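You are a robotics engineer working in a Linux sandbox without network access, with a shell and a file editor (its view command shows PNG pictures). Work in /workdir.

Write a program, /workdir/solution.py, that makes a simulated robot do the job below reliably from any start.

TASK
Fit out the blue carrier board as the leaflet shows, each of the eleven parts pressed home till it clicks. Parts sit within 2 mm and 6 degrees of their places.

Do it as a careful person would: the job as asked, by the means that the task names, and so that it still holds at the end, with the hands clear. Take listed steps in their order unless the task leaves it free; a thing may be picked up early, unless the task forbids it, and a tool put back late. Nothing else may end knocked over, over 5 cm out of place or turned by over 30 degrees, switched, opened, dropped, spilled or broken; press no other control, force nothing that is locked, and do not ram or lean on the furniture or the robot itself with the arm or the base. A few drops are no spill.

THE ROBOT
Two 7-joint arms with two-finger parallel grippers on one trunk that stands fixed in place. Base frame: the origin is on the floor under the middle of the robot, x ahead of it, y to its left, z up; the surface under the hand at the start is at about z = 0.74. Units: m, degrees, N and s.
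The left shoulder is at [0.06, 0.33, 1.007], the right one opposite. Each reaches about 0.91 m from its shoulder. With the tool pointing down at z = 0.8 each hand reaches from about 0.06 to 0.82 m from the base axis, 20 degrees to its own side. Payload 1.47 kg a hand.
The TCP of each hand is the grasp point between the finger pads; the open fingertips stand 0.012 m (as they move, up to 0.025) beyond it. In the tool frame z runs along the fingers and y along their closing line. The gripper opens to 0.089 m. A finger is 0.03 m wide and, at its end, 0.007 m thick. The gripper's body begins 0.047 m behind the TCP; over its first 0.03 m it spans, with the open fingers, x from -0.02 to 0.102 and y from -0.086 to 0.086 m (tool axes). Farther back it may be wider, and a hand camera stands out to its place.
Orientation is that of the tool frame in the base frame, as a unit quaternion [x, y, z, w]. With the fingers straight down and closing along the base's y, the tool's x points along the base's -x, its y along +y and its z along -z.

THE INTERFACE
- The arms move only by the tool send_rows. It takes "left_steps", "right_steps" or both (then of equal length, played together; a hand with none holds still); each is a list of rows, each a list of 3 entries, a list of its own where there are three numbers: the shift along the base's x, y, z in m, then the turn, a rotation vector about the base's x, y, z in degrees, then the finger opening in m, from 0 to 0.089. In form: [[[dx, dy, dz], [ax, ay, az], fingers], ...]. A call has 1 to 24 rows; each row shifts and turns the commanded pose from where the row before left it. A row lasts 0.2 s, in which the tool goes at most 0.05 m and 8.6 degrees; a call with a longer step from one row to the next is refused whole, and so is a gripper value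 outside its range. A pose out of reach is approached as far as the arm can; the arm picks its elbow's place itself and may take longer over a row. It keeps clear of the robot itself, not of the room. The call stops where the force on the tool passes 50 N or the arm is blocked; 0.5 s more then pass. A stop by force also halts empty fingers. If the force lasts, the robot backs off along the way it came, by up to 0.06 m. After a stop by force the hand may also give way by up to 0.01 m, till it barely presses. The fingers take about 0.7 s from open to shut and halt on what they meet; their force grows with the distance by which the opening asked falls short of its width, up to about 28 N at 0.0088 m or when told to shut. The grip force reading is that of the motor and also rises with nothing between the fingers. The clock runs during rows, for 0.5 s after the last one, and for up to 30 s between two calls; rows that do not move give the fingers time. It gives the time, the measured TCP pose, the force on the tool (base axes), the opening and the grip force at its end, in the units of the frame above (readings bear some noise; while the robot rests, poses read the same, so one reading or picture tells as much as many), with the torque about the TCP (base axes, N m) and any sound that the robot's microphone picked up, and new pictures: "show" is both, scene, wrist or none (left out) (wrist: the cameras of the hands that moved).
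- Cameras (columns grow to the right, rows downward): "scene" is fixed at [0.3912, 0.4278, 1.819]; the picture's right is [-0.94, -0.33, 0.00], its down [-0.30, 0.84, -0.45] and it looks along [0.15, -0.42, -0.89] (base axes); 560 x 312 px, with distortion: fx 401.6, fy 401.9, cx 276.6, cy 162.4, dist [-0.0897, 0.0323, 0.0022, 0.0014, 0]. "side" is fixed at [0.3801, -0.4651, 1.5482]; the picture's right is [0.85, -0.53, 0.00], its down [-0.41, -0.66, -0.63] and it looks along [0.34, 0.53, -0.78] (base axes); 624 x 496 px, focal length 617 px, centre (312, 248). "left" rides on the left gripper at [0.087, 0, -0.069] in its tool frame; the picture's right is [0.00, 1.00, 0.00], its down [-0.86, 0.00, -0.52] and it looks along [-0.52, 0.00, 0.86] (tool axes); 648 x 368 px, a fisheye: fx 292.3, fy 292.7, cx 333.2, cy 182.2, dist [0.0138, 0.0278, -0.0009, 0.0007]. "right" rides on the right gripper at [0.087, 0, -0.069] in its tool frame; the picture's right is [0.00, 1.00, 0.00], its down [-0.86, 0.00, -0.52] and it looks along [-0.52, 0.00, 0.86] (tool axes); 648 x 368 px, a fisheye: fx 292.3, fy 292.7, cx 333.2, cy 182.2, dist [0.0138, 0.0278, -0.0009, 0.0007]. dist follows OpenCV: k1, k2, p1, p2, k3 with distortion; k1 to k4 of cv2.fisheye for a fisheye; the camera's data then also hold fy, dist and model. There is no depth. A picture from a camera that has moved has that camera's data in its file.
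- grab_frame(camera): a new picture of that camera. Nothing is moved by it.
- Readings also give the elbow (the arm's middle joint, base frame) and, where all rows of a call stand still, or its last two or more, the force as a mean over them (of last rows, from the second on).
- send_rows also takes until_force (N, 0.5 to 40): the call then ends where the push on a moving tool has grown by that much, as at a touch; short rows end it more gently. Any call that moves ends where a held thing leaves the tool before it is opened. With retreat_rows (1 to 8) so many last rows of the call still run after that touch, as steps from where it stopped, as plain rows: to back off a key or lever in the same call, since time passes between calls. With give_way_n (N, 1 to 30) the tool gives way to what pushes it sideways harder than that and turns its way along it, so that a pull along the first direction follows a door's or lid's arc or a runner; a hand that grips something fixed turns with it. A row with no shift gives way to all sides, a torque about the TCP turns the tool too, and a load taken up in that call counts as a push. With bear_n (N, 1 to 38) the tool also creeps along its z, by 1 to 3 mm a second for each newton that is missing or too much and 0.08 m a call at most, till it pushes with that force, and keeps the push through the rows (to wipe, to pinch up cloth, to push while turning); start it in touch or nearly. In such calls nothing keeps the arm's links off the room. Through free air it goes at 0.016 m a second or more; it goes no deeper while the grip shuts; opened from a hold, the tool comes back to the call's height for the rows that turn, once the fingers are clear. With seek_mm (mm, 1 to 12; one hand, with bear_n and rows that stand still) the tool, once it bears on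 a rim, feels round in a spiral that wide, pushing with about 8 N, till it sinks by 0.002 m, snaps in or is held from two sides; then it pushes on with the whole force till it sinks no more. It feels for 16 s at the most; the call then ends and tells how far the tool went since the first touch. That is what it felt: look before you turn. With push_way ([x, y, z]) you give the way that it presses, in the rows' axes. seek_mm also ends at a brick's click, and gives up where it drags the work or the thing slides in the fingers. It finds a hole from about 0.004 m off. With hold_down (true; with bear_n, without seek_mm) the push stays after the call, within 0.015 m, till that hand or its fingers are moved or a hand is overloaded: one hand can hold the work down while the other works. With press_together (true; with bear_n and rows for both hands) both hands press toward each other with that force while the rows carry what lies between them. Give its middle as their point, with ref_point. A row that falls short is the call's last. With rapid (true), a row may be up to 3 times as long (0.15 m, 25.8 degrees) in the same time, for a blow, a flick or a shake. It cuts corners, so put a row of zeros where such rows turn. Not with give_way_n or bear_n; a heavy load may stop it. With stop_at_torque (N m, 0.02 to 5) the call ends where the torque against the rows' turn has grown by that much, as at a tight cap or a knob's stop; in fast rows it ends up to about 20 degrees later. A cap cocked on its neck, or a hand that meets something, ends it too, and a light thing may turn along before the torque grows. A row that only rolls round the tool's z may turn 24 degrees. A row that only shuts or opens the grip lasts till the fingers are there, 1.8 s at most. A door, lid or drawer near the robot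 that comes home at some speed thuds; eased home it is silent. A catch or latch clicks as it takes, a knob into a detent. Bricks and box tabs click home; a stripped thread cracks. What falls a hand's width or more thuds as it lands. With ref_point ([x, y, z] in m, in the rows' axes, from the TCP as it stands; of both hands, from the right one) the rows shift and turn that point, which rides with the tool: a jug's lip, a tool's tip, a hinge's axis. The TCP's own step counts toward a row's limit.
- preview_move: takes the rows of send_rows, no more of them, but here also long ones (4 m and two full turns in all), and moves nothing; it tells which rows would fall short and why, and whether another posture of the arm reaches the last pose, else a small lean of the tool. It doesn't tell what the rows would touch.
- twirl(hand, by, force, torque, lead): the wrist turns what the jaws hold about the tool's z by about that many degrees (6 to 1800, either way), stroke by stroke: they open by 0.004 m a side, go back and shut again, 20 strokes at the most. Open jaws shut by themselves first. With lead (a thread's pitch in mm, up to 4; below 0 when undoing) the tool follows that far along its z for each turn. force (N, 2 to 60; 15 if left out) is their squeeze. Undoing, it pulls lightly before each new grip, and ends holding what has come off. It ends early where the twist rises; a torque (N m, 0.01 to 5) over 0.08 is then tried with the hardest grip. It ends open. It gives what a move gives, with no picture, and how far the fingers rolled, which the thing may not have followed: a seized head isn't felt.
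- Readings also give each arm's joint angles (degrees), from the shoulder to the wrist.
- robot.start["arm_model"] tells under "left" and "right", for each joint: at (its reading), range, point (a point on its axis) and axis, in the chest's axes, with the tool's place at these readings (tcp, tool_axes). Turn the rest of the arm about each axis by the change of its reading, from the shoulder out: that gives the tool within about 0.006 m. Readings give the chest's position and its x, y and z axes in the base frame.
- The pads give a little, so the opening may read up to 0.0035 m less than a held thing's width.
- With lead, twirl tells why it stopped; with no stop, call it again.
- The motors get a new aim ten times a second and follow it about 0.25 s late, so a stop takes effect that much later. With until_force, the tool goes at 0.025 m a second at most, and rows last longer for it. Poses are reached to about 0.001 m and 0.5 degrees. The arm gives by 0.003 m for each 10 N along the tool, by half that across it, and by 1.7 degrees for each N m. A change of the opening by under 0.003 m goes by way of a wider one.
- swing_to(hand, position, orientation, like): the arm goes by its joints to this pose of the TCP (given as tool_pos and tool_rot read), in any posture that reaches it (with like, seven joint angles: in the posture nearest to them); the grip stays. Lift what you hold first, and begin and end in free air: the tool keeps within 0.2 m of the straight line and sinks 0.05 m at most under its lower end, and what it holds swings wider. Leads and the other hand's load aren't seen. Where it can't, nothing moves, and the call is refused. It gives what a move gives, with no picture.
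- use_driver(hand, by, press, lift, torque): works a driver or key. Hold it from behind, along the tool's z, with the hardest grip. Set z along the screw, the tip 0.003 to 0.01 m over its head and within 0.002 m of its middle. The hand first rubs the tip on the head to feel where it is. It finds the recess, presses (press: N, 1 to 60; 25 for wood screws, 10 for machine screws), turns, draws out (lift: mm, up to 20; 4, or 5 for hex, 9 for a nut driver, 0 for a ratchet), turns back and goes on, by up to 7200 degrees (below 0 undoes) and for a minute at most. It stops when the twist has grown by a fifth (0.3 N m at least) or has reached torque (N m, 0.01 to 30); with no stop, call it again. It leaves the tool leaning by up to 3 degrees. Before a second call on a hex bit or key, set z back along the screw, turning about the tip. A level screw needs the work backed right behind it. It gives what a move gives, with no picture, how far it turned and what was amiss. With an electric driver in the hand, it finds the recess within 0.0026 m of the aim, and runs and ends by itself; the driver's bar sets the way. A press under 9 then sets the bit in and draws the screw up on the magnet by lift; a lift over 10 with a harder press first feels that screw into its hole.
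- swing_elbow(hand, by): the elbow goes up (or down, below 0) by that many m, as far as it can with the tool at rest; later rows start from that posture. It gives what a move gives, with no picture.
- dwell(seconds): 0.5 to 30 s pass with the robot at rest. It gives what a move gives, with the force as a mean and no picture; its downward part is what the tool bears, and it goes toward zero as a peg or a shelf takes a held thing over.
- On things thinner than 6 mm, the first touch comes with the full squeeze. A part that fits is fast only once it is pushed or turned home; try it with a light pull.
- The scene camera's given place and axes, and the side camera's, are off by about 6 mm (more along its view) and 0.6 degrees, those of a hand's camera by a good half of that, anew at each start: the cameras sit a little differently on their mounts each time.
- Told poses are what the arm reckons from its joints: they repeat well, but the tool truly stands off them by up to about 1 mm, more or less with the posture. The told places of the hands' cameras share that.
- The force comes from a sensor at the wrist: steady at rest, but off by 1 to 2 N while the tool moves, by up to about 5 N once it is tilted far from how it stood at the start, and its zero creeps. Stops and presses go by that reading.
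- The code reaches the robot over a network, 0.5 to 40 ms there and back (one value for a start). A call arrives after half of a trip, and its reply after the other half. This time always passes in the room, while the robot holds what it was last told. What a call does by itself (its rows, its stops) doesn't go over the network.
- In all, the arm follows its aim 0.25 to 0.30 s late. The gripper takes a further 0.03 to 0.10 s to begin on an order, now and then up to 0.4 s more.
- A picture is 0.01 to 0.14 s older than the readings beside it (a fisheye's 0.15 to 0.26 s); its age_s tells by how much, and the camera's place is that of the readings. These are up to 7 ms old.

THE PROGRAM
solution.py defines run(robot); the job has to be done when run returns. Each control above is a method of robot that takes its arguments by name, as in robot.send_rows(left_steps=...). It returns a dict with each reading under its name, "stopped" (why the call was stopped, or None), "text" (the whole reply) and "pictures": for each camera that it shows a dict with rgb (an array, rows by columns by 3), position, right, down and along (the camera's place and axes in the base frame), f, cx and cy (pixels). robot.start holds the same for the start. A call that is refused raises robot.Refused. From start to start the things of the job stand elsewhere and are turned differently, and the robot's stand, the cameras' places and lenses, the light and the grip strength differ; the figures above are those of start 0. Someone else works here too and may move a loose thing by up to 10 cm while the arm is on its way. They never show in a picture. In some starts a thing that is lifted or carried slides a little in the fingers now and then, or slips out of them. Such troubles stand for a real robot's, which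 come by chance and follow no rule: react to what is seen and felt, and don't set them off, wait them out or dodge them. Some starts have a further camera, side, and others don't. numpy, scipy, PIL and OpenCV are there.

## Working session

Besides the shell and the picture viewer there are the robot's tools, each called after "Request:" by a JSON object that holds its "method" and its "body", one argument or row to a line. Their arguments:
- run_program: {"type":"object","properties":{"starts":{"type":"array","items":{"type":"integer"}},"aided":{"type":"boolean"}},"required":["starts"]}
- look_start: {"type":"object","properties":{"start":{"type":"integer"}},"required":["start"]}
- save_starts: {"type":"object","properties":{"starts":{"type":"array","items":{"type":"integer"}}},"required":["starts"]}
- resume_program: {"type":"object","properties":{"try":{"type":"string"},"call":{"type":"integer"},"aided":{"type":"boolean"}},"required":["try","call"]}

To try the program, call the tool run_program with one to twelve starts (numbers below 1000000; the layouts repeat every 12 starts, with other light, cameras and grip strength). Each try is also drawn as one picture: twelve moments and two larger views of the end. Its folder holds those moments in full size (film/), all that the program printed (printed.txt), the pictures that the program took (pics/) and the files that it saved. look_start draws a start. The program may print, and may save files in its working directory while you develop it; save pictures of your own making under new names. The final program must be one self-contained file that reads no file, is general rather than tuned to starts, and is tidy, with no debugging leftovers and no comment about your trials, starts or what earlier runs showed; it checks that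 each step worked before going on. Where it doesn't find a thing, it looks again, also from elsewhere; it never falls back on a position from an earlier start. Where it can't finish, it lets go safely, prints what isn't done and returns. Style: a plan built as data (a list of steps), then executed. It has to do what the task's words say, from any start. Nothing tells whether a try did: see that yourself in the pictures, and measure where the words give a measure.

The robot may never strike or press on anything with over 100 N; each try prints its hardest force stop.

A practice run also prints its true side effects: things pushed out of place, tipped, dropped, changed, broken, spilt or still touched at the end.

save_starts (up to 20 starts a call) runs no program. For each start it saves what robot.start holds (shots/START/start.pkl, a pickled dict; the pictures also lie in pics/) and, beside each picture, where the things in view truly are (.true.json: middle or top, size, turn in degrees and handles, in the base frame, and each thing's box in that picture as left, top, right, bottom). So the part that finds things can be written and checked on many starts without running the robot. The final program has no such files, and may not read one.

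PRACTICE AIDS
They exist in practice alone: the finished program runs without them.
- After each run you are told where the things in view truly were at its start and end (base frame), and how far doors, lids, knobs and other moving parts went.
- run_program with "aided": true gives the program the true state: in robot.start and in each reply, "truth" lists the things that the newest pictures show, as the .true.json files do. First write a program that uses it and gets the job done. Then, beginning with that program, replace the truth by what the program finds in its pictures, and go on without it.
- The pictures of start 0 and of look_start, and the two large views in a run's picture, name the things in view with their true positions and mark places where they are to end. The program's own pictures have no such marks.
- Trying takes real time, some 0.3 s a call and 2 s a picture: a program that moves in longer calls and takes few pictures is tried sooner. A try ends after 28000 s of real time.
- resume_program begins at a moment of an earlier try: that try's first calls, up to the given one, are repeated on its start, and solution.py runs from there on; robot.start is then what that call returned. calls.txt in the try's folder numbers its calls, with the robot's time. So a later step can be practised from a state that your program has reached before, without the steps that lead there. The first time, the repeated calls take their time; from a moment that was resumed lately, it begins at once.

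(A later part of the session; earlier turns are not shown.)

View /workdir/v/sides.png

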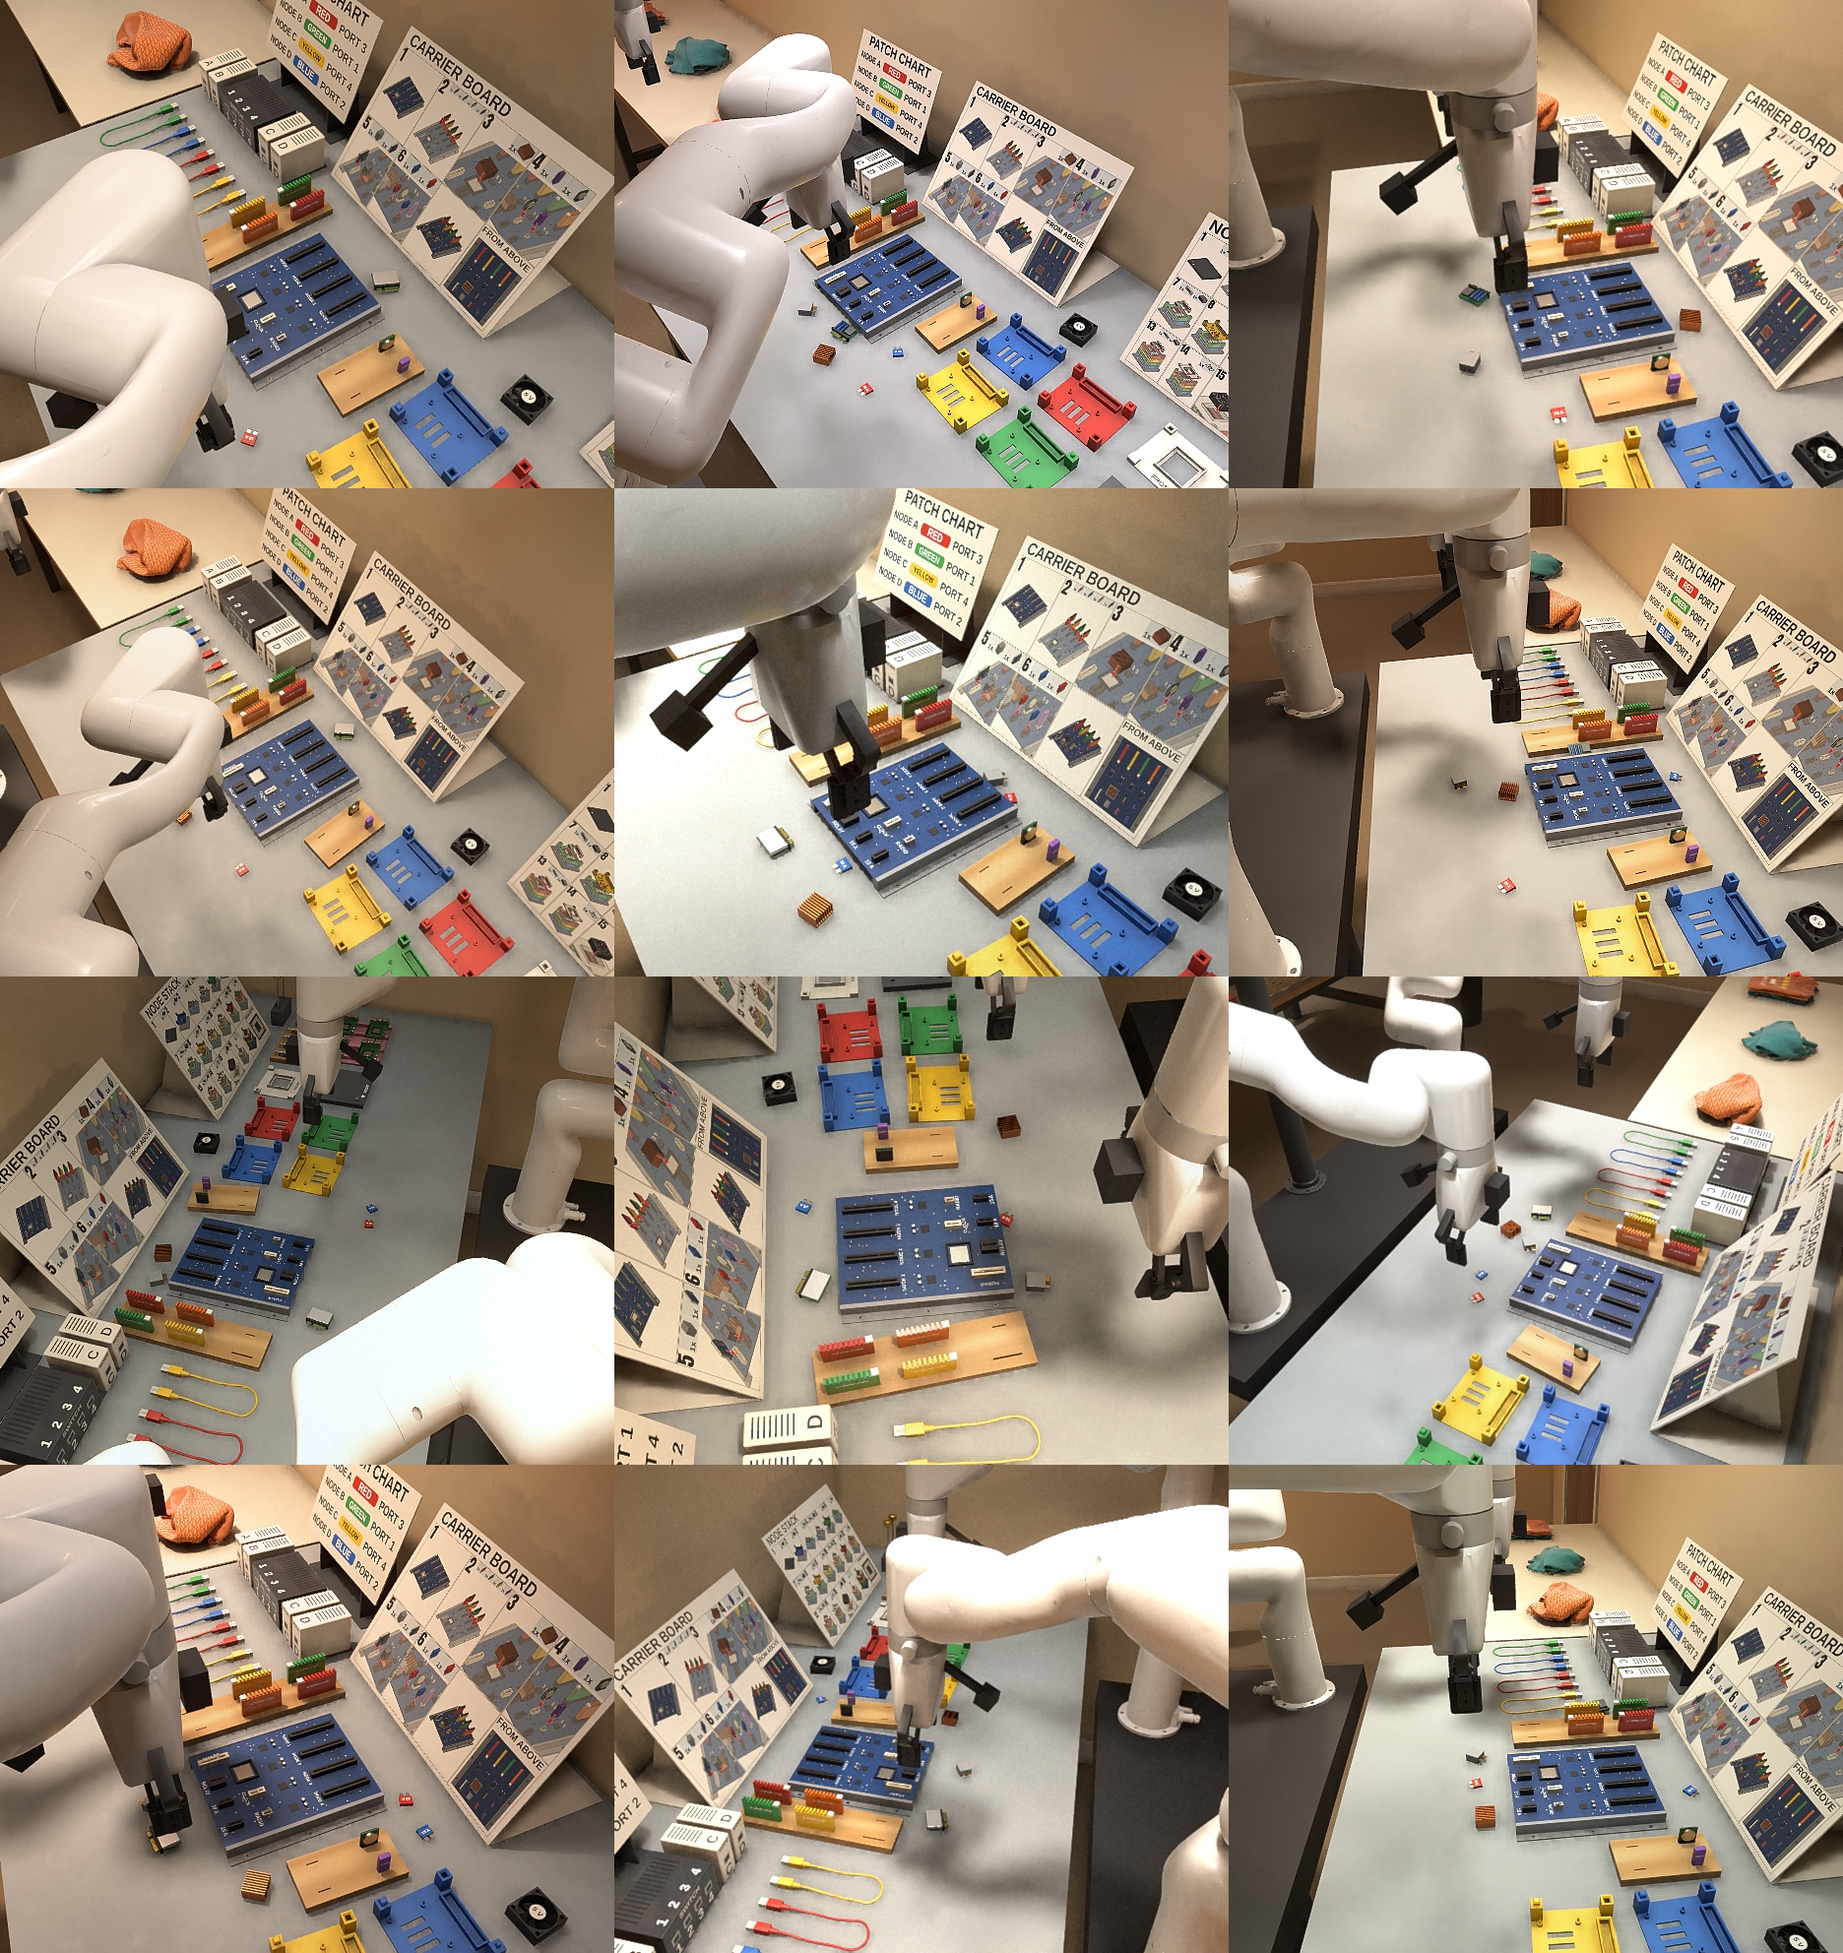

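View /workdir/v/side0.png

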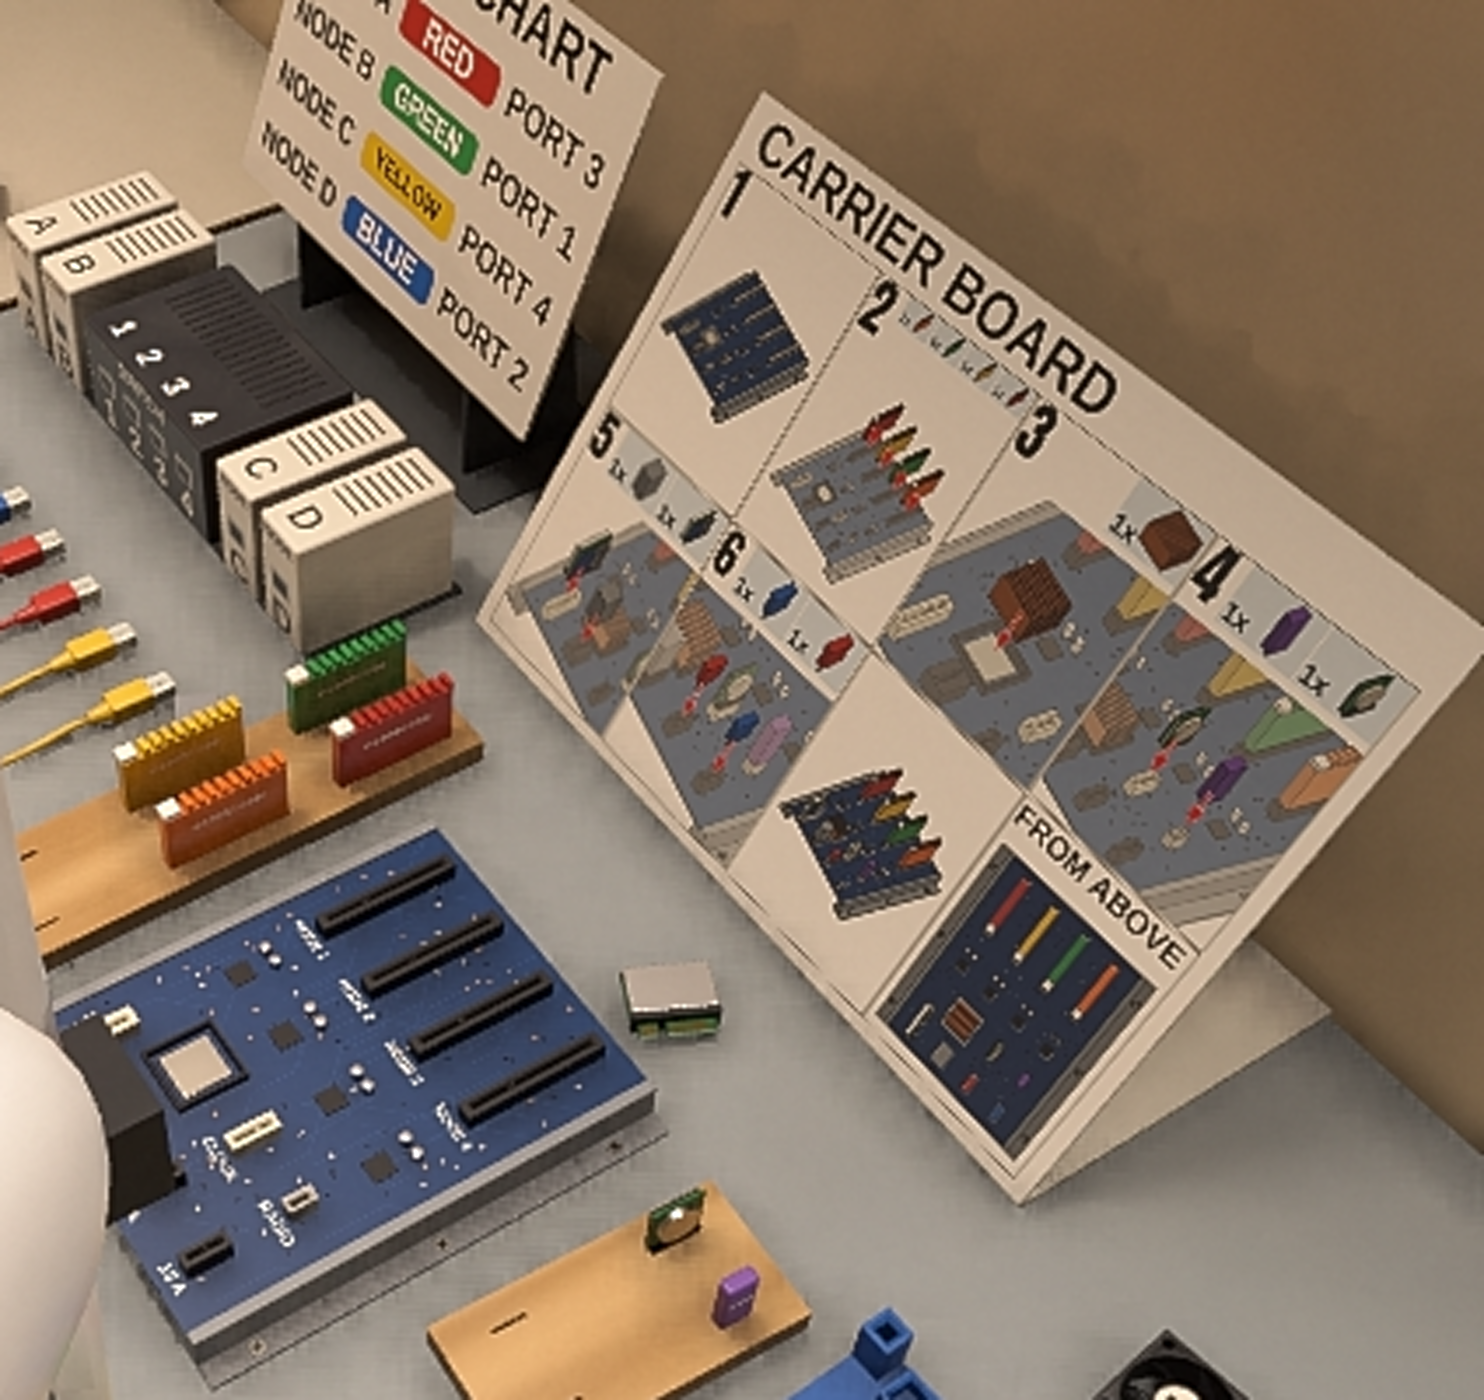

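```bash
cd /workdir; cat > lib0.py <<'EOF'
import numpy as np, cv2, pickle, time
from scipy.spatial.transform import Rotation as Rot
DOWN = np.diag([-1., 1., -1.])
CAM_P = np.array([0.087, 0, -0.069])
CAM_R = np.array([[0, 1, 0], [-0.856, 0, -0.517], [-0.517, 0, 0.856]]).T
def rz(a): return Rot.from_euler('z', a, degrees=True).as_matrix()
def ry(a): return Rot.from_euler('y', a, degrees=True).as_matrix()
def rx(a): return Rot.from_euler('x', a, degrees=True).as_matrix()
class Arm:
    def __init__(s, robot, side):
        s.r = robot; s.side = side; s.upd(robot.start); s.g = 0.089
    def upd(s, o):
        s.o = o
        s.p = np.array(o[s.side + '_tool_pos']); s.R = Rot.from_quat(o[s.side + '_tool_rot']).as_matrix()
    def go(s, p, R=None, g=None, step=0.04, **kw):
        R = s.R if R is None else R
        if g is not None: s.g = g
        d = np.array(p) - s.p; rv = Rot.from_matrix(R @ s.R.T).as_rotvec(degrees=True)
        n = int(max(1, np.ceil(np.linalg.norm(d) / step), np.ceil(np.linalg.norm(rv) / 8)))
        rows = [[(d / n).tolist(), (rv / n).tolist(), s.g]] * n
        for i in range(0, n, 24):
            o = s.r.send_rows(**{s.side + '_steps': rows[i:i + 24]}, **kw)
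            s.upd(o)
            if o['stopped']: print('stopped', o['stopped']); break
        return o
    def cam_to(s, cp, R, **kw):
        return s.go(np.array(cp) - R @ CAM_P, R, **kw)
EOF
cat lib0.py > solution.py; cat >> solution.py <<'EOF'
def run(robot):
    a = Arm(robot, 'right')
    log = []
    def shot(name):
        o = robot.grab_frame(camera='right')
        log.append((name, a.o, o))
        print(name, a.p, a.o['right_joint angles'], list(o.keys()))
    print(robot.start.get('truth'))
    R = ry(-25) @ DOWN
    a.cam_to([0.68, 0.0, 1.0], R); shot('leaf')
    print(a.o['text'])
    a.cam_to([0.70, 0.10, 0.99], R); shot('leaf')
    a.cam_to([0.70, -0.10, 0.99], R); shot('leaf')
    a.cam_to([0.68, 0.10, 0.93], R); shot('leaf')
    a.cam_to([0.68, -0.10, 0.93], R); shot('leaf')
    R = ry(31) @ DOWN
    a.cam_to([0.60, 0.0, 1.05], R); shot('top')
    a.cam_to([0.58, 0.0, 0.93], R); shot('top')
    a.cam_to([0.68, 0.0, 0.95], R); shot('top')
    pickle.dump(log, open('log.pkl', 'wb'))
EOF
```

```text
(no output)
```

Request:
{"method": "run_program", "body": {
  "starts": [0],
  "aided": true
}}

```text
start 0: the program ran to its end; ended at 11 s after 16 calls; force stops 0; side effects: none; picture: runs/002_start0/film.png
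truly, at the start (base frame, m): red node module middle [0.761, 0.15, 0.77], turned -89.0 degrees; yellow node module middle [0.665, 0.191, 0.77], turned -89.0 degrees; green node module middle [0.76, 0.192, 0.77], turned -89.0 degrees; orange node module middle [0.666, 0.149, 0.77], turned -89.0 degrees; clock card middle [0.717, -0.14, 0.765], turned -93.0 degrees; purple radio stick middle [0.715, -0.182, 0.767], turned -93.0 degrees; power module middle [0.793, -0.039, 0.746], turned 66.0 degrees; grey relay middle [0.691, 0.225, 0.748], turned 64.0 degrees; red fuse middle [0.482, -0.148, 0.743], turned -141.0 degrees; blue fuse middle [0.48, 0.028, 0.743], turned -51.0 degrees; copper chip cooler middle [0.454, 0.099, 0.749], turned -173.0 degrees; yellow deck middle [0.577, -0.28, 0.757], turned -93.0 degrees; green patch lead middle [0.579, 0.538, 0.743]; card holder middle [0.676, -0.159, 0.747], turned -93.0 degrees; blue patch lead middle [0.579, 0.452, 0.743]; green deck middle [0.577, -0.432, 0.757], turned -92.0 degrees
truly, at the end (base frame, m): red node module middle [0.761, 0.15, 0.77], turned -89.0 degrees; yellow node module middle [0.665, 0.191, 0.77], turned -89.0 degrees; green node module middle [0.76, 0.192, 0.77], turned -89.0 degrees; orange node module middle [0.666, 0.149, 0.77], turned -89.0 degrees; clock card middle [0.717, -0.14, 0.765], turned -93.0 degrees; purple radio stick middle [0.715, -0.182, 0.767], turned -93.0 degrees; power module middle [0.793, -0.039, 0.746], turned 66.0 degrees; grey relay middle [0.691, 0.225, 0.748], turned 64.0 degrees; red fuse middle [0.482, -0.148, 0.743], turned -141.0 degrees; blue fuse middle [0.48, 0.028, 0.743], turned -51.0 degrees; copper chip cooler middle [0.454, 0.099, 0.749], turned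 -173.0 degrees; card holder middle [0.676, -0.159, 0.747], turned -93.0 degrees; carrier board leaflet middle [0.951, 0.008, 0.873], turned -90.0 degrees; blue deck middle [0.717, -0.28, 0.757], turned -87.0 degrees; module holder middle [0.668, 0.17, 0.747], turned -89.0 degrees; yellow deck middle [0.577, -0.28, 0.757], turned -93.0 degrees
525, 0.554, 0.742], [0.527, 0.523, 0.742], [0.648, 0.516, 0.746], [0.648, 0.559, 0.746]], 'top_z': 0.746}, {'name': 'card holder', 'centre': [0.676, -0.159, 0.747], 'size': [0.072, 0.14, 0.014], 'yaw': -93.0, 'tilt': 0, 'foot_top_z': [0.74, 0.754]}, {'name': 'blue patch lead', 'centre': [0.579, 0.452, 0.743], 'corners': [[0.524, 0.464, 0.742], [0.528, 0.432, 0.742], [0.648, 0.431, 0.746], [0.648, 0.474, 0.746]], 'top_z': 0.746}, {'name': 'green deck', 'centre': [0.577, -0.432, 0.757], 'size': [0.12, 0.104, 0.034], 'yaw': -92.0, 'tilt': 0, 'foot_top_z': [0.74, 0.774]}]
leaf [ 0.7804 -0.0047  0.9754] [35.1, 67.8, -41.1, 22.6, 28.8, 71.6, -158.7] ['stopped', 'text', 'taken', 'truth', 'pictures']
t: 3.2
left_tool_pos: [0.3454, 0.6111, 1.0116]
left_tool_rot: [-0.001, 1.0, 0.0, 0.001]
left_wrist_force: [0.0, 0.1, -0.2]
left_torque: [-0.02, 0.0, 0.0]
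left_grip_width: 0.0887
left_grasp_force: 0.1
left_joint angles: [-41.0, -14.8, -3.2, 124.9, -0.8, 69.8, 136.2]
left_elbow: [0.0402, 0.316, 1.304]
right_tool_pos: [0.7804, -0.0047, 0.9754]
right_tool_rot: [-0.002, 0.977, -0.001, 0.214]
right_wrist_force: [0.6, 0.4, 0.4]
right_torque: [-0.04, 0.11, -0.03]
right_grip_width: 0.0887
right_grasp_force: 0.0
right_joint angles: [35.1, 67.8, -41.1, 22.6, 28.8, 71.6, -158.7]
right_elbow: [0.3141, -0.194, 1.081]
right hand out of reach, approached as far as the arm can: row 11 (row 11: the arm is stretched; short by 0.009 m and 1.0 degrees)
right joints allow a turn about the tool's z of: [330.0, -20.0]
chest position: [-0.0001, -0.0001, 1.007]
chest axes: [[1.0, 0.0, 0.0], [0.0, 1.0, 0.0], [0.0, 0.0, 1.0]]
leaf [ 0.7798 -0.0033  0.974 ] [34.3, 68.8, -41.0, 20.4, 28.8, 72.4, -158.1] ['stopped', 'text', 'taken', 'truth', 'pictures']
leaf [ 0.8072 -0.1007  0.9647] [35.5, 56.6, -37.9, 48.2, 27.4, 58.2, -170.8] ['stopped', 'text', 'taken', 'truth', 'pictures']
leaf [ 0.7989 -0.0209  0.9411] [31.2, 71.5, -34.4, 20.0, 23.4, 68.3, -158.3] ['stopped', 'text', 'taken', 'truth', 'pictures']
leaf [ 0.788  -0.1     0.9038] [39.6, 52.2, -33.9, 66.0, 24.3, 44.8, -171.2] ['stopped', 'text', 'taken', 'truth', 'pictures']
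top [ 0.7298 -0.0633  0.9186] [26.7, 66.1, -21.3, 24.3, 18.4, 87.6, -162.0] ['stopped', 'text', 'taken', 'truth', 'pictures']
top [ 0.7249 -0.0614  0.9169] [26.8, 65.2, -19.2, 25.9, 16.5, 87.5, -161.7] ['stopped', 'text', 'taken', 'truth', 'pictures']
top [ 0.7251 -0.0616  0.9163] [26.8, 65.2, -19.2, 25.9, 16.6, 87.5, -161.7] ['stopped', 'text', 'taken', 'truth', 'pictures']
```

```bash
cd /workdir; ls -R runs/002_start0 | head -70; cat runs/002_start0/calls.txt | cut -c1-200 | head -20
```

```text
runs/002_start0:
calls.txt
film
film.png
log.pkl
pics
printed.txt
solution.py

runs/002_start0/film:
00_0s.png
01_0s.png
02_5s.png
03_5s.png
04_5s.png
05_5s.png
06_11s.png
07_11s.png
08_11s.png
09_11s.png
10_11s.png
11_11s.png

runs/002_start0/pics:
000_left.json
000_left.png
000_right.json
000_right.png
000_scene.json
000_scene.png
000_side.json
000_side.png
002_right.json
002_right.png
004_right.json
004_right.png
007_right.json
007_right.png
009_right.json
009_right.png
011_right.json
011_right.png
013_right.json
013_right.png
015_right.json
015_right.png
018_right.json
018_right.png
1 3.2 s send_rows
2 3.2 s grab_frame
3 4.0 s send_rows
4 4.0 s grab_frame
5 5.3 s send_rows
6 5.3 s grab_frame
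7 6.7 s send_rows
8 6.7 s grab_frame
9 8.0 s send_rows
10 8.0 s grab_frame
11 9.4 s send_rows
12 9.4 s grab_frame
13 10.2 s send_rows
14 10.2 s grab_frame
15 10.9 s send_rows
16 10.9 s grab_frame
```

View /workdir/runs/002_start0/film.png

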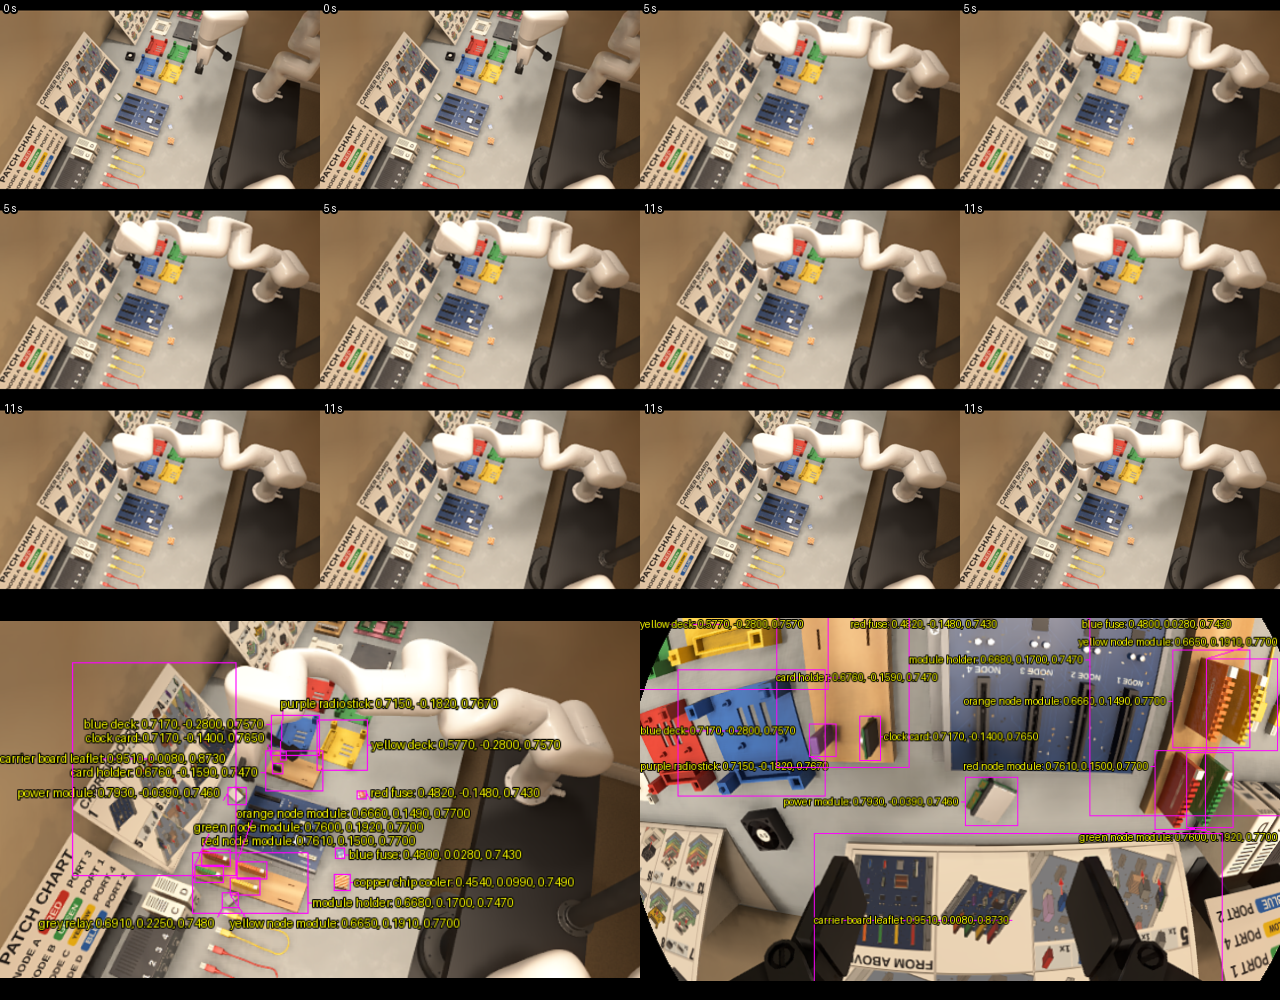

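```bash
cd /workdir; python3 -c "
import cv2, numpy as np
ims=[cv2.imread(f'runs/002_start0/pics/{n}_right.png')[::-1,::-1] for n in ['002','007','009','011']]
ims=[cv2.resize(i,None,fx=1.5,fy=1.5,interpolation=cv2.INTER_CUBIC) for i in ims]
cv2.imwrite('v/a.png',np.vstack([np.hstack(ims[:2]),np.hstack(ims[2:])]))
"
```

```text
(no output)
```

View /workdir/v/a.png

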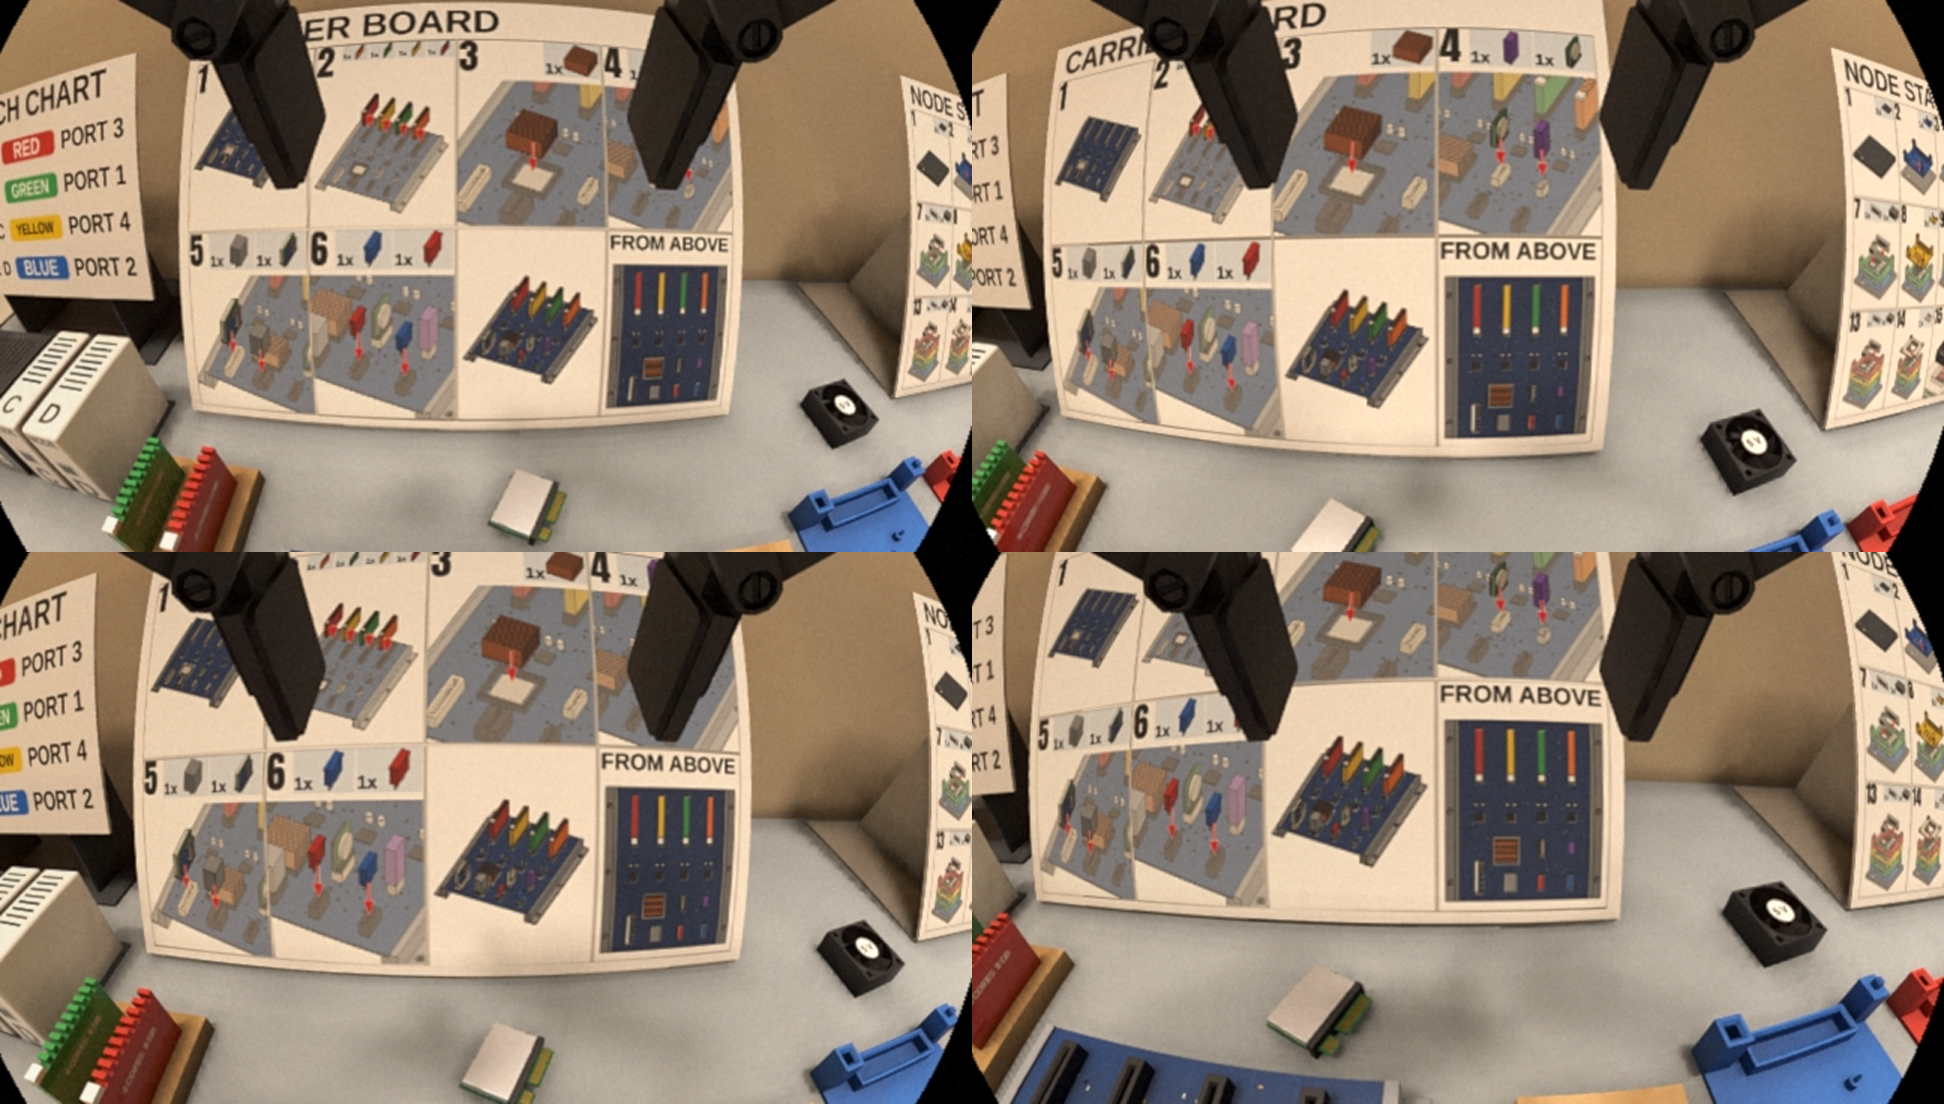

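```bash
cd /workdir
cat >> lib0.py <<'EOF'
def rod(a, t):
    K = np.array([[0, -a[2], a[1]], [a[2], 0, -a[0]], [-a[1], a[0], 0]])
    return np.eye(3) + np.sin(t) * K + (1 - np.cos(t)) * K @ K
class Kin:
    def __init__(s, start, side):
        m = start['arm_model'][side]
        s.q0 = np.radians(m['at']); s.lim = np.radians(m['range'])
        c = np.array(start['chest position'])
        s.P = np.array(m['point']) + c; s.A = np.array(m['axis']); s.A /= np.linalg.norm(s.A, axis=1)[:, None]
        s.t = np.array(m['tcp']) + c; s.T = np.array(m['tool_axes']).T
    def fk(s, q):
        R = np.eye(3); t = np.zeros(3); P = []; A = []
        for i in range(7):
            P.append(R @ s.P[i] + t); A.append(R @ s.A[i])
            Q = rod(s.A[i], q[i] - s.q0[i])
            t = t + R @ (s.P[i] - Q @ s.P[i]); R = R @ Q
        return R @ s.t + t, R @ s.T, np.array(P), np.array(A)
    def ik(s, p, R, q, n=60):
        q = q.copy()
        for _ in range(n):
            t, T, P, A = s.fk(q)
            e = np.r_[p - t, 0.2 * Rot.from_matrix(R @ T.T).as_rotvec()]
            if np.linalg.norm(e) < 2e-4: break
            J = np.vstack([np.cross(A, t - P).T, 0.2 * A.T])
            d = J.T @ np.linalg.solve(J @ J.T + 2e-4 * np.eye(6), e)
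            d *= min(1, 0.3 / np.abs(d).max())
            q = np.clip(q + d, s.lim[:, 0] + .03, s.lim[:, 1] - .03)
        return q, np.linalg.norm(e)
EOF
python3 -c "
from lib0 import *
np.set_printoptions(precision=4,suppress=True,linewidth=150)
st=pickle.load(open('shots/0/start.pkl','rb'))
for side in ['left','right']:
  k=Kin(st,side)
  t,T,P,A=k.fk(np.zeros(7)); print(t,T,P,A,sep='\n')
log=pickle.load(open('runs/002_start0/log.pkl','rb'))
for n,o,g in log:
    t,T,P,A=k.fk(np.radians(o['right_joint angles'])); print(t-o['right_tool_pos'])
print(g['text'],g['taken']); print(g['truth']); print(o.keys()); print(log[3][1]['text'])
"; head -c 300 runs/002_start0/printed.txt
```

```text
[-0.0411  0.3299  1.8893]
[[-1.      0.0002  0.    ]
 [-0.0002 -1.      0.    ]
 [ 0.0001  0.      1.    ]]
[[ 0.0599  0.3299  1.007 ]
 [ 0.0599  0.3299  1.007 ]
 [ 0.0599  0.3299  1.3   ]
 [ 0.1124  0.33    1.3   ]
 [ 0.0349  0.3299  1.6426]
 [ 0.0349  0.3299  1.6426]
 [-0.0411  0.3299  1.7396]]
[[ 0.      0.     -1.    ]
 [-0.0001  1.      0.    ]
 [-0.     -0.0001 -1.    ]
 [-0.0002  1.     -0.    ]
 [ 0.     -0.     -1.    ]
 [-0.0002  1.     -0.    ]
 [-0.     -0.     -1.    ]]
[-0.0411 -0.3301  1.8893]
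[[-1.     -0.0002 -0.0001]
 [ 0.0002 -1.     -0.    ]
 [-0.0001 -0.      1.    ]]
[[ 0.0599 -0.3301  1.007 ]
 [ 0.0599 -0.3301  1.007 ]
 [ 0.0599 -0.3301  1.3   ]
 [ 0.1124 -0.3301  1.3   ]
 [ 0.0349 -0.3301  1.6425]
 [ 0.0349 -0.3301  1.6425]
 [-0.0411 -0.3301  1.7395]]
[[ 0.      0.      1.    ]
 [-0.      1.      0.    ]
 [-0.      0.      1.    ]
 [-0.      1.     -0.    ]
 [-0.0001  0.0001  1.    ]
 [ 0.0001  1.      0.    ]
 [-0.0001 -0.      1.    ]]
[-0.0006  0.0004 -0.0004]
[-0.0001 -0.0003  0.0002]
[0.0002 0.0009 0.0002]
[-0.0002  0.0001  0.    ]
[-0.0001  0.0002  0.0005]
[-0.0005  0.      0.0002]
[-0.      0.0002  0.    ]
[-0.0004  0.0008  0.0006]
taken 
[{'name': 'red node module', 'centre': [0.761, 0.15, 0.77], 'size': [0.008, 0.066, 0.047], 'yaw': -89.0, 'tilt': 0, 'foot_top_z': [0.747, 0.794]}, {'name': 'yellow node module', 'centre': [0.665, 0.191, 0.77], 'size': [0.008, 0.066, 0.047], 'yaw': -89.0, 'tilt': 0, 'foot_top_z': [0.747, 0.794]}, {'name': 'green node module', 'centre': [0.76, 0.192, 0.77], 'size': [0.008, 0.066, 0.047], 'yaw': -89.0, 'tilt': 0, 'foot_top_z': [0.747, 0.794]}, {'name': 'orange node module', 'centre': [0.666, 0.149, 0.77], 'size': [0.008, 0.066, 0.047], 'yaw': -89.0, 'tilt': 0, 'foot_top_z': [0.747, 0.794]}, {'name': 'clock card', 'centre': [0.717, -0.14, 0.765], 'size': [0.007, 0.026, 0.034], 'yaw': -93.0, 'tilt': 0, 'foot_top_z': [0.748, 0.782]}, {'name': 'purple radio stick', 'centre': [0.715, -0.182, 0.767], 'size': [0.008, 0.016, 0.039], 'yaw': -93.0, 'tilt': 0, 'foot_top_z': [0.747, 0.786]}, {'name': 'power module', 'centre': [0.793, -0.039, 0.746], 'size': [0.012, 0.042, 0.037], 'yaw': 66.0, 'tilt': 90, 'foot_top_z': [0.74, 0.752]}, {'name': 'grey relay', 'centre': [0.691, 0.225, 0.748], 'size': [0.016, 0.023, 0.033], 'yaw':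 64.0, 'tilt': 90, 'foot_top_z': [0.74, 0.756]}, {'name': 'red fuse', 'centre': [0.482, -0.148, 0.743], 'size': [0.006, 0.019, 0.022], 'yaw': -141.0, 'tilt': 88, 'foot_top_z': [0.739, 0.746]}, {'name': 'blue fuse', 'centre': [0.48, 0.028, 0.743], 'size': [0.006, 0.019, 0.022], 'yaw': -51.0, 'tilt': 88, 'foot_top_z': [0.739, 0.746]}, {'name': 'copper chip cooler', 'centre': [0.454, 0.099, 0.749], 'size': [0.03, 0.03, 0.018], 'yaw': -173.0, 'tilt': 0, 'foot_top_z': [0.74, 0.758]}, {'name': 'card holder', 'centre': [0.676, -0.159, 0.747], 'size': [0.072, 0.14, 0.014], 'yaw': -93.0, 'tilt': 0, 'foot_top_z': [0.74, 0.754]}, {'name': 'carrier board leaflet', 'centre': [0.951, 0.008, 0.873], 'size': [0.42, 0.193, 0.265], 'yaw': -90.0, 'tilt': 0, 'foot_top_z': [0.74, 1.005]}, {'name': 'blue deck', 'centre': [0.717, -0.28, 0.757], 'size': [0.12, 0.104, 0.034], 'yaw': -87.0, 'tilt': 0, 'foot_top_z': [0.74, 0.774]}, {'name': 'module holder', 'centre': [0.668, 0.17, 0.747], 'size': [0.072, 0.275, 0.014], 'yaw': -89.0, 'tilt': 0, 'foot_top_z': [0.74, 0.754]}, {'name': 'yellow deck', 'centre': [0.577, -0.28, 0.757], 'size': [0.12, 0.104, 0.034], 'yaw': -93.0, 'tilt': 0, 'foot_top_z': [0.74, 0.774]}]
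dict_keys(['stopped', 'text', 't', 'left_tool_pos', 'left_tool_rot', 'left_wrist_force', 'left_torque', 'left_grip_width', 'left_grasp_force', 'left_joint angles', 'left_elbow', 'right_tool_pos', 'right_tool_rot', 'right_wrist_force', 'right_torque', 'right_grip_width', 'right_grasp_force', 'right_joint angles', 'right_elbow', 'right hand out of reach, approached as far as the arm can', "right joints allow a turn about the tool's z of", 'chest position', 'chest axes', 'truth', 'pictures'])
t: 6.7
left_tool_pos: [0.3454, 0.6109, 1.0114]
left_tool_rot: [-0.001, 1.0, 0.0, 0.001]
left_wrist_force: [0.0, 0.1, 0.0]
left_torque: [-0.01, 0.01, 0.0]
left_grip_width: 0.0887
left_grasp_force: 0.0
left_joint angles: [-41.0, -14.8, -3.2, 125.0, -0.8, 69.8, 136.3]
left_elbow: [0.0402, 0.316, 1.304]
right_tool_pos: [0.7989, -0.0209, 0.9411]
right_tool_rot: [0.001, 0.976, 0.001, 0.216]
right_wrist_force: [0.6, 0.5, 0.1]
right_torque: [-0.06, 0.08, -0.04]
right_grip_width: 0.0887
right_grasp_force: 0.1
right_joint angles: [31.2, 71.5, -34.4, 20.0, 23.4, 68.3, -158.3]
right_elbow: [0.3251, -0.2042, 1.0592]
right hand out of reach, approached as far as the arm can: row 3 (row 3: the arm is stretched; short by 0.023 m and 0.0 degrees)
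right joints allow a turn about the tool's z of: [330.0, -20.0]
chest position: [-0.0001, -0.0001, 1.007]
chest axes: [[1.0, 0.0, 0.0], [0.0, 1.0, 0.0], [0.0, 0.0, 1.0]]
[{'name': 'red node module', 'centre': [0.761, 0.15, 0.77], 'size': [0.008, 0.066, 0.047], 'yaw': -89.0, 'tilt': 0, 'foot_top_z': [0.747, 0.794]}, {'name': 'yellow node module', 'centre': [0.665, 0.191, 0.77], 'size': [0.008, 0.066, 0.047], 'yaw': -89.0, 'tilt': 0, 'foot_top_z': [0.747, 0.794]}, {'n
```

```bash
cd /workdir; cat >> lib0.py <<'EOF'
class Cam:
    def __init__(s, d):
        s.d = d; s.rgb = d['rgb']; s.p = np.array(d['position'], float)
        M = np.array([d['right'], d['down'], d['along']], float).T
        u, _, v = np.linalg.svd(M); s.R = u @ v
        s.f = np.array([d['f'], d.get('fy', d['f'])]); s.c = np.array([d['cx'], d['cy']])
        s.model = d.get('model'); s.k = d.get('dist')
    def proj(s, X):
        Y = (np.asarray(X, float) - s.p) @ s.R
        if s.model == 'fisheye':
            r = np.hypot(Y[..., 0], Y[..., 1]) + 1e-12; t = np.arctan2(r, Y[..., 2]); t2 = t * t; k = s.k
            d = t * (1 + t2 * (k[0] + t2 * (k[1] + t2 * (k[2] + t2 * k[3]))))
            return Y[..., :2] * (d / r)[..., None] * s.f + s.c
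        x = Y[..., :2] / np.maximum(Y[..., 2:], 1e-6)
        if s.model == 'radial':
            k = s.k; r2 = (x ** 2).sum(-1); a, b = x[..., 0], x[..., 1]; g = 1 + r2 * (k[0] + r2 * (k[1] + r2 * k[4]))
            x = np.stack([a * g + 2 * k[2] * a * b + k[3] * (r2 + 2 * a * a), b * g + k[2] * (r2 + 2 * b * b) + 2 * k[3] * a * b], -1)
        return x * s.f + s.c
    def ray(s, uv):
        x = (np.asarray(uv, float) - s.c) / s.f
        d = np.hypot(x[..., 0], x[..., 1]) + 1e-12; t = d.copy(); k = s.k
        for _ in range(12):
            t2 = t * t; t = t - (t * (1 + t2 * (k[0] + t2 * (k[1] + t2 * (k[2] + t2 * k[3])))) - d) / (1 + t2 * (3 * k[0] + t2 * (5 * k[1] + t2 * (7 * k[2] + 9 * t2 * k[3]))))
        return np.concatenate([x * (np.sin(t) / d)[..., None], np.cos(t)[..., None]], -1) @ s.R.T
    def plane(s, o, ex, ey, w, h):
        X = np.array(o) + np.arange(w)[None, :, None] * np.array(ex) + np.arange(h)[:, None, None] * np.array(ey)
        uv = s.proj(X).astype(np.float32)
        return cv2.remap(s.rgb, uv[..., 0], uv[..., 1], cv2.INTER_CUBIC)
def save(n, im): cv2.imwrite(n, np.ascontiguousarray(im[..., ::-1]) if im.ndim == 3 else im)
EOF
python3 -c "
from lib0 import *
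ims=[]
for s in range(12):
    st=pickle.load(open(f'shots/{s}/start.pkl','rb'))
    c=Cam(st['pictures']['scene'])
    im=c.plane([0.9,0.32,0.755],[0,-0.001,0],[-0.001,0,0],640,600)
    for x in range(0,600,100): cv2.line(im,(0,x),(640,x),(255,255,0),1)
    for x in range(20,640,100): cv2.line(im,(x,0),(x,600),(255,255,0),1)
    ims.append(cv2.resize(im,None,fx=.75,fy=.75))
save('v/a.png',np.vstack([np.hstack(ims[i*4:i*4+4]) for i in range(3)]))
"
```

```text
(no output)
```

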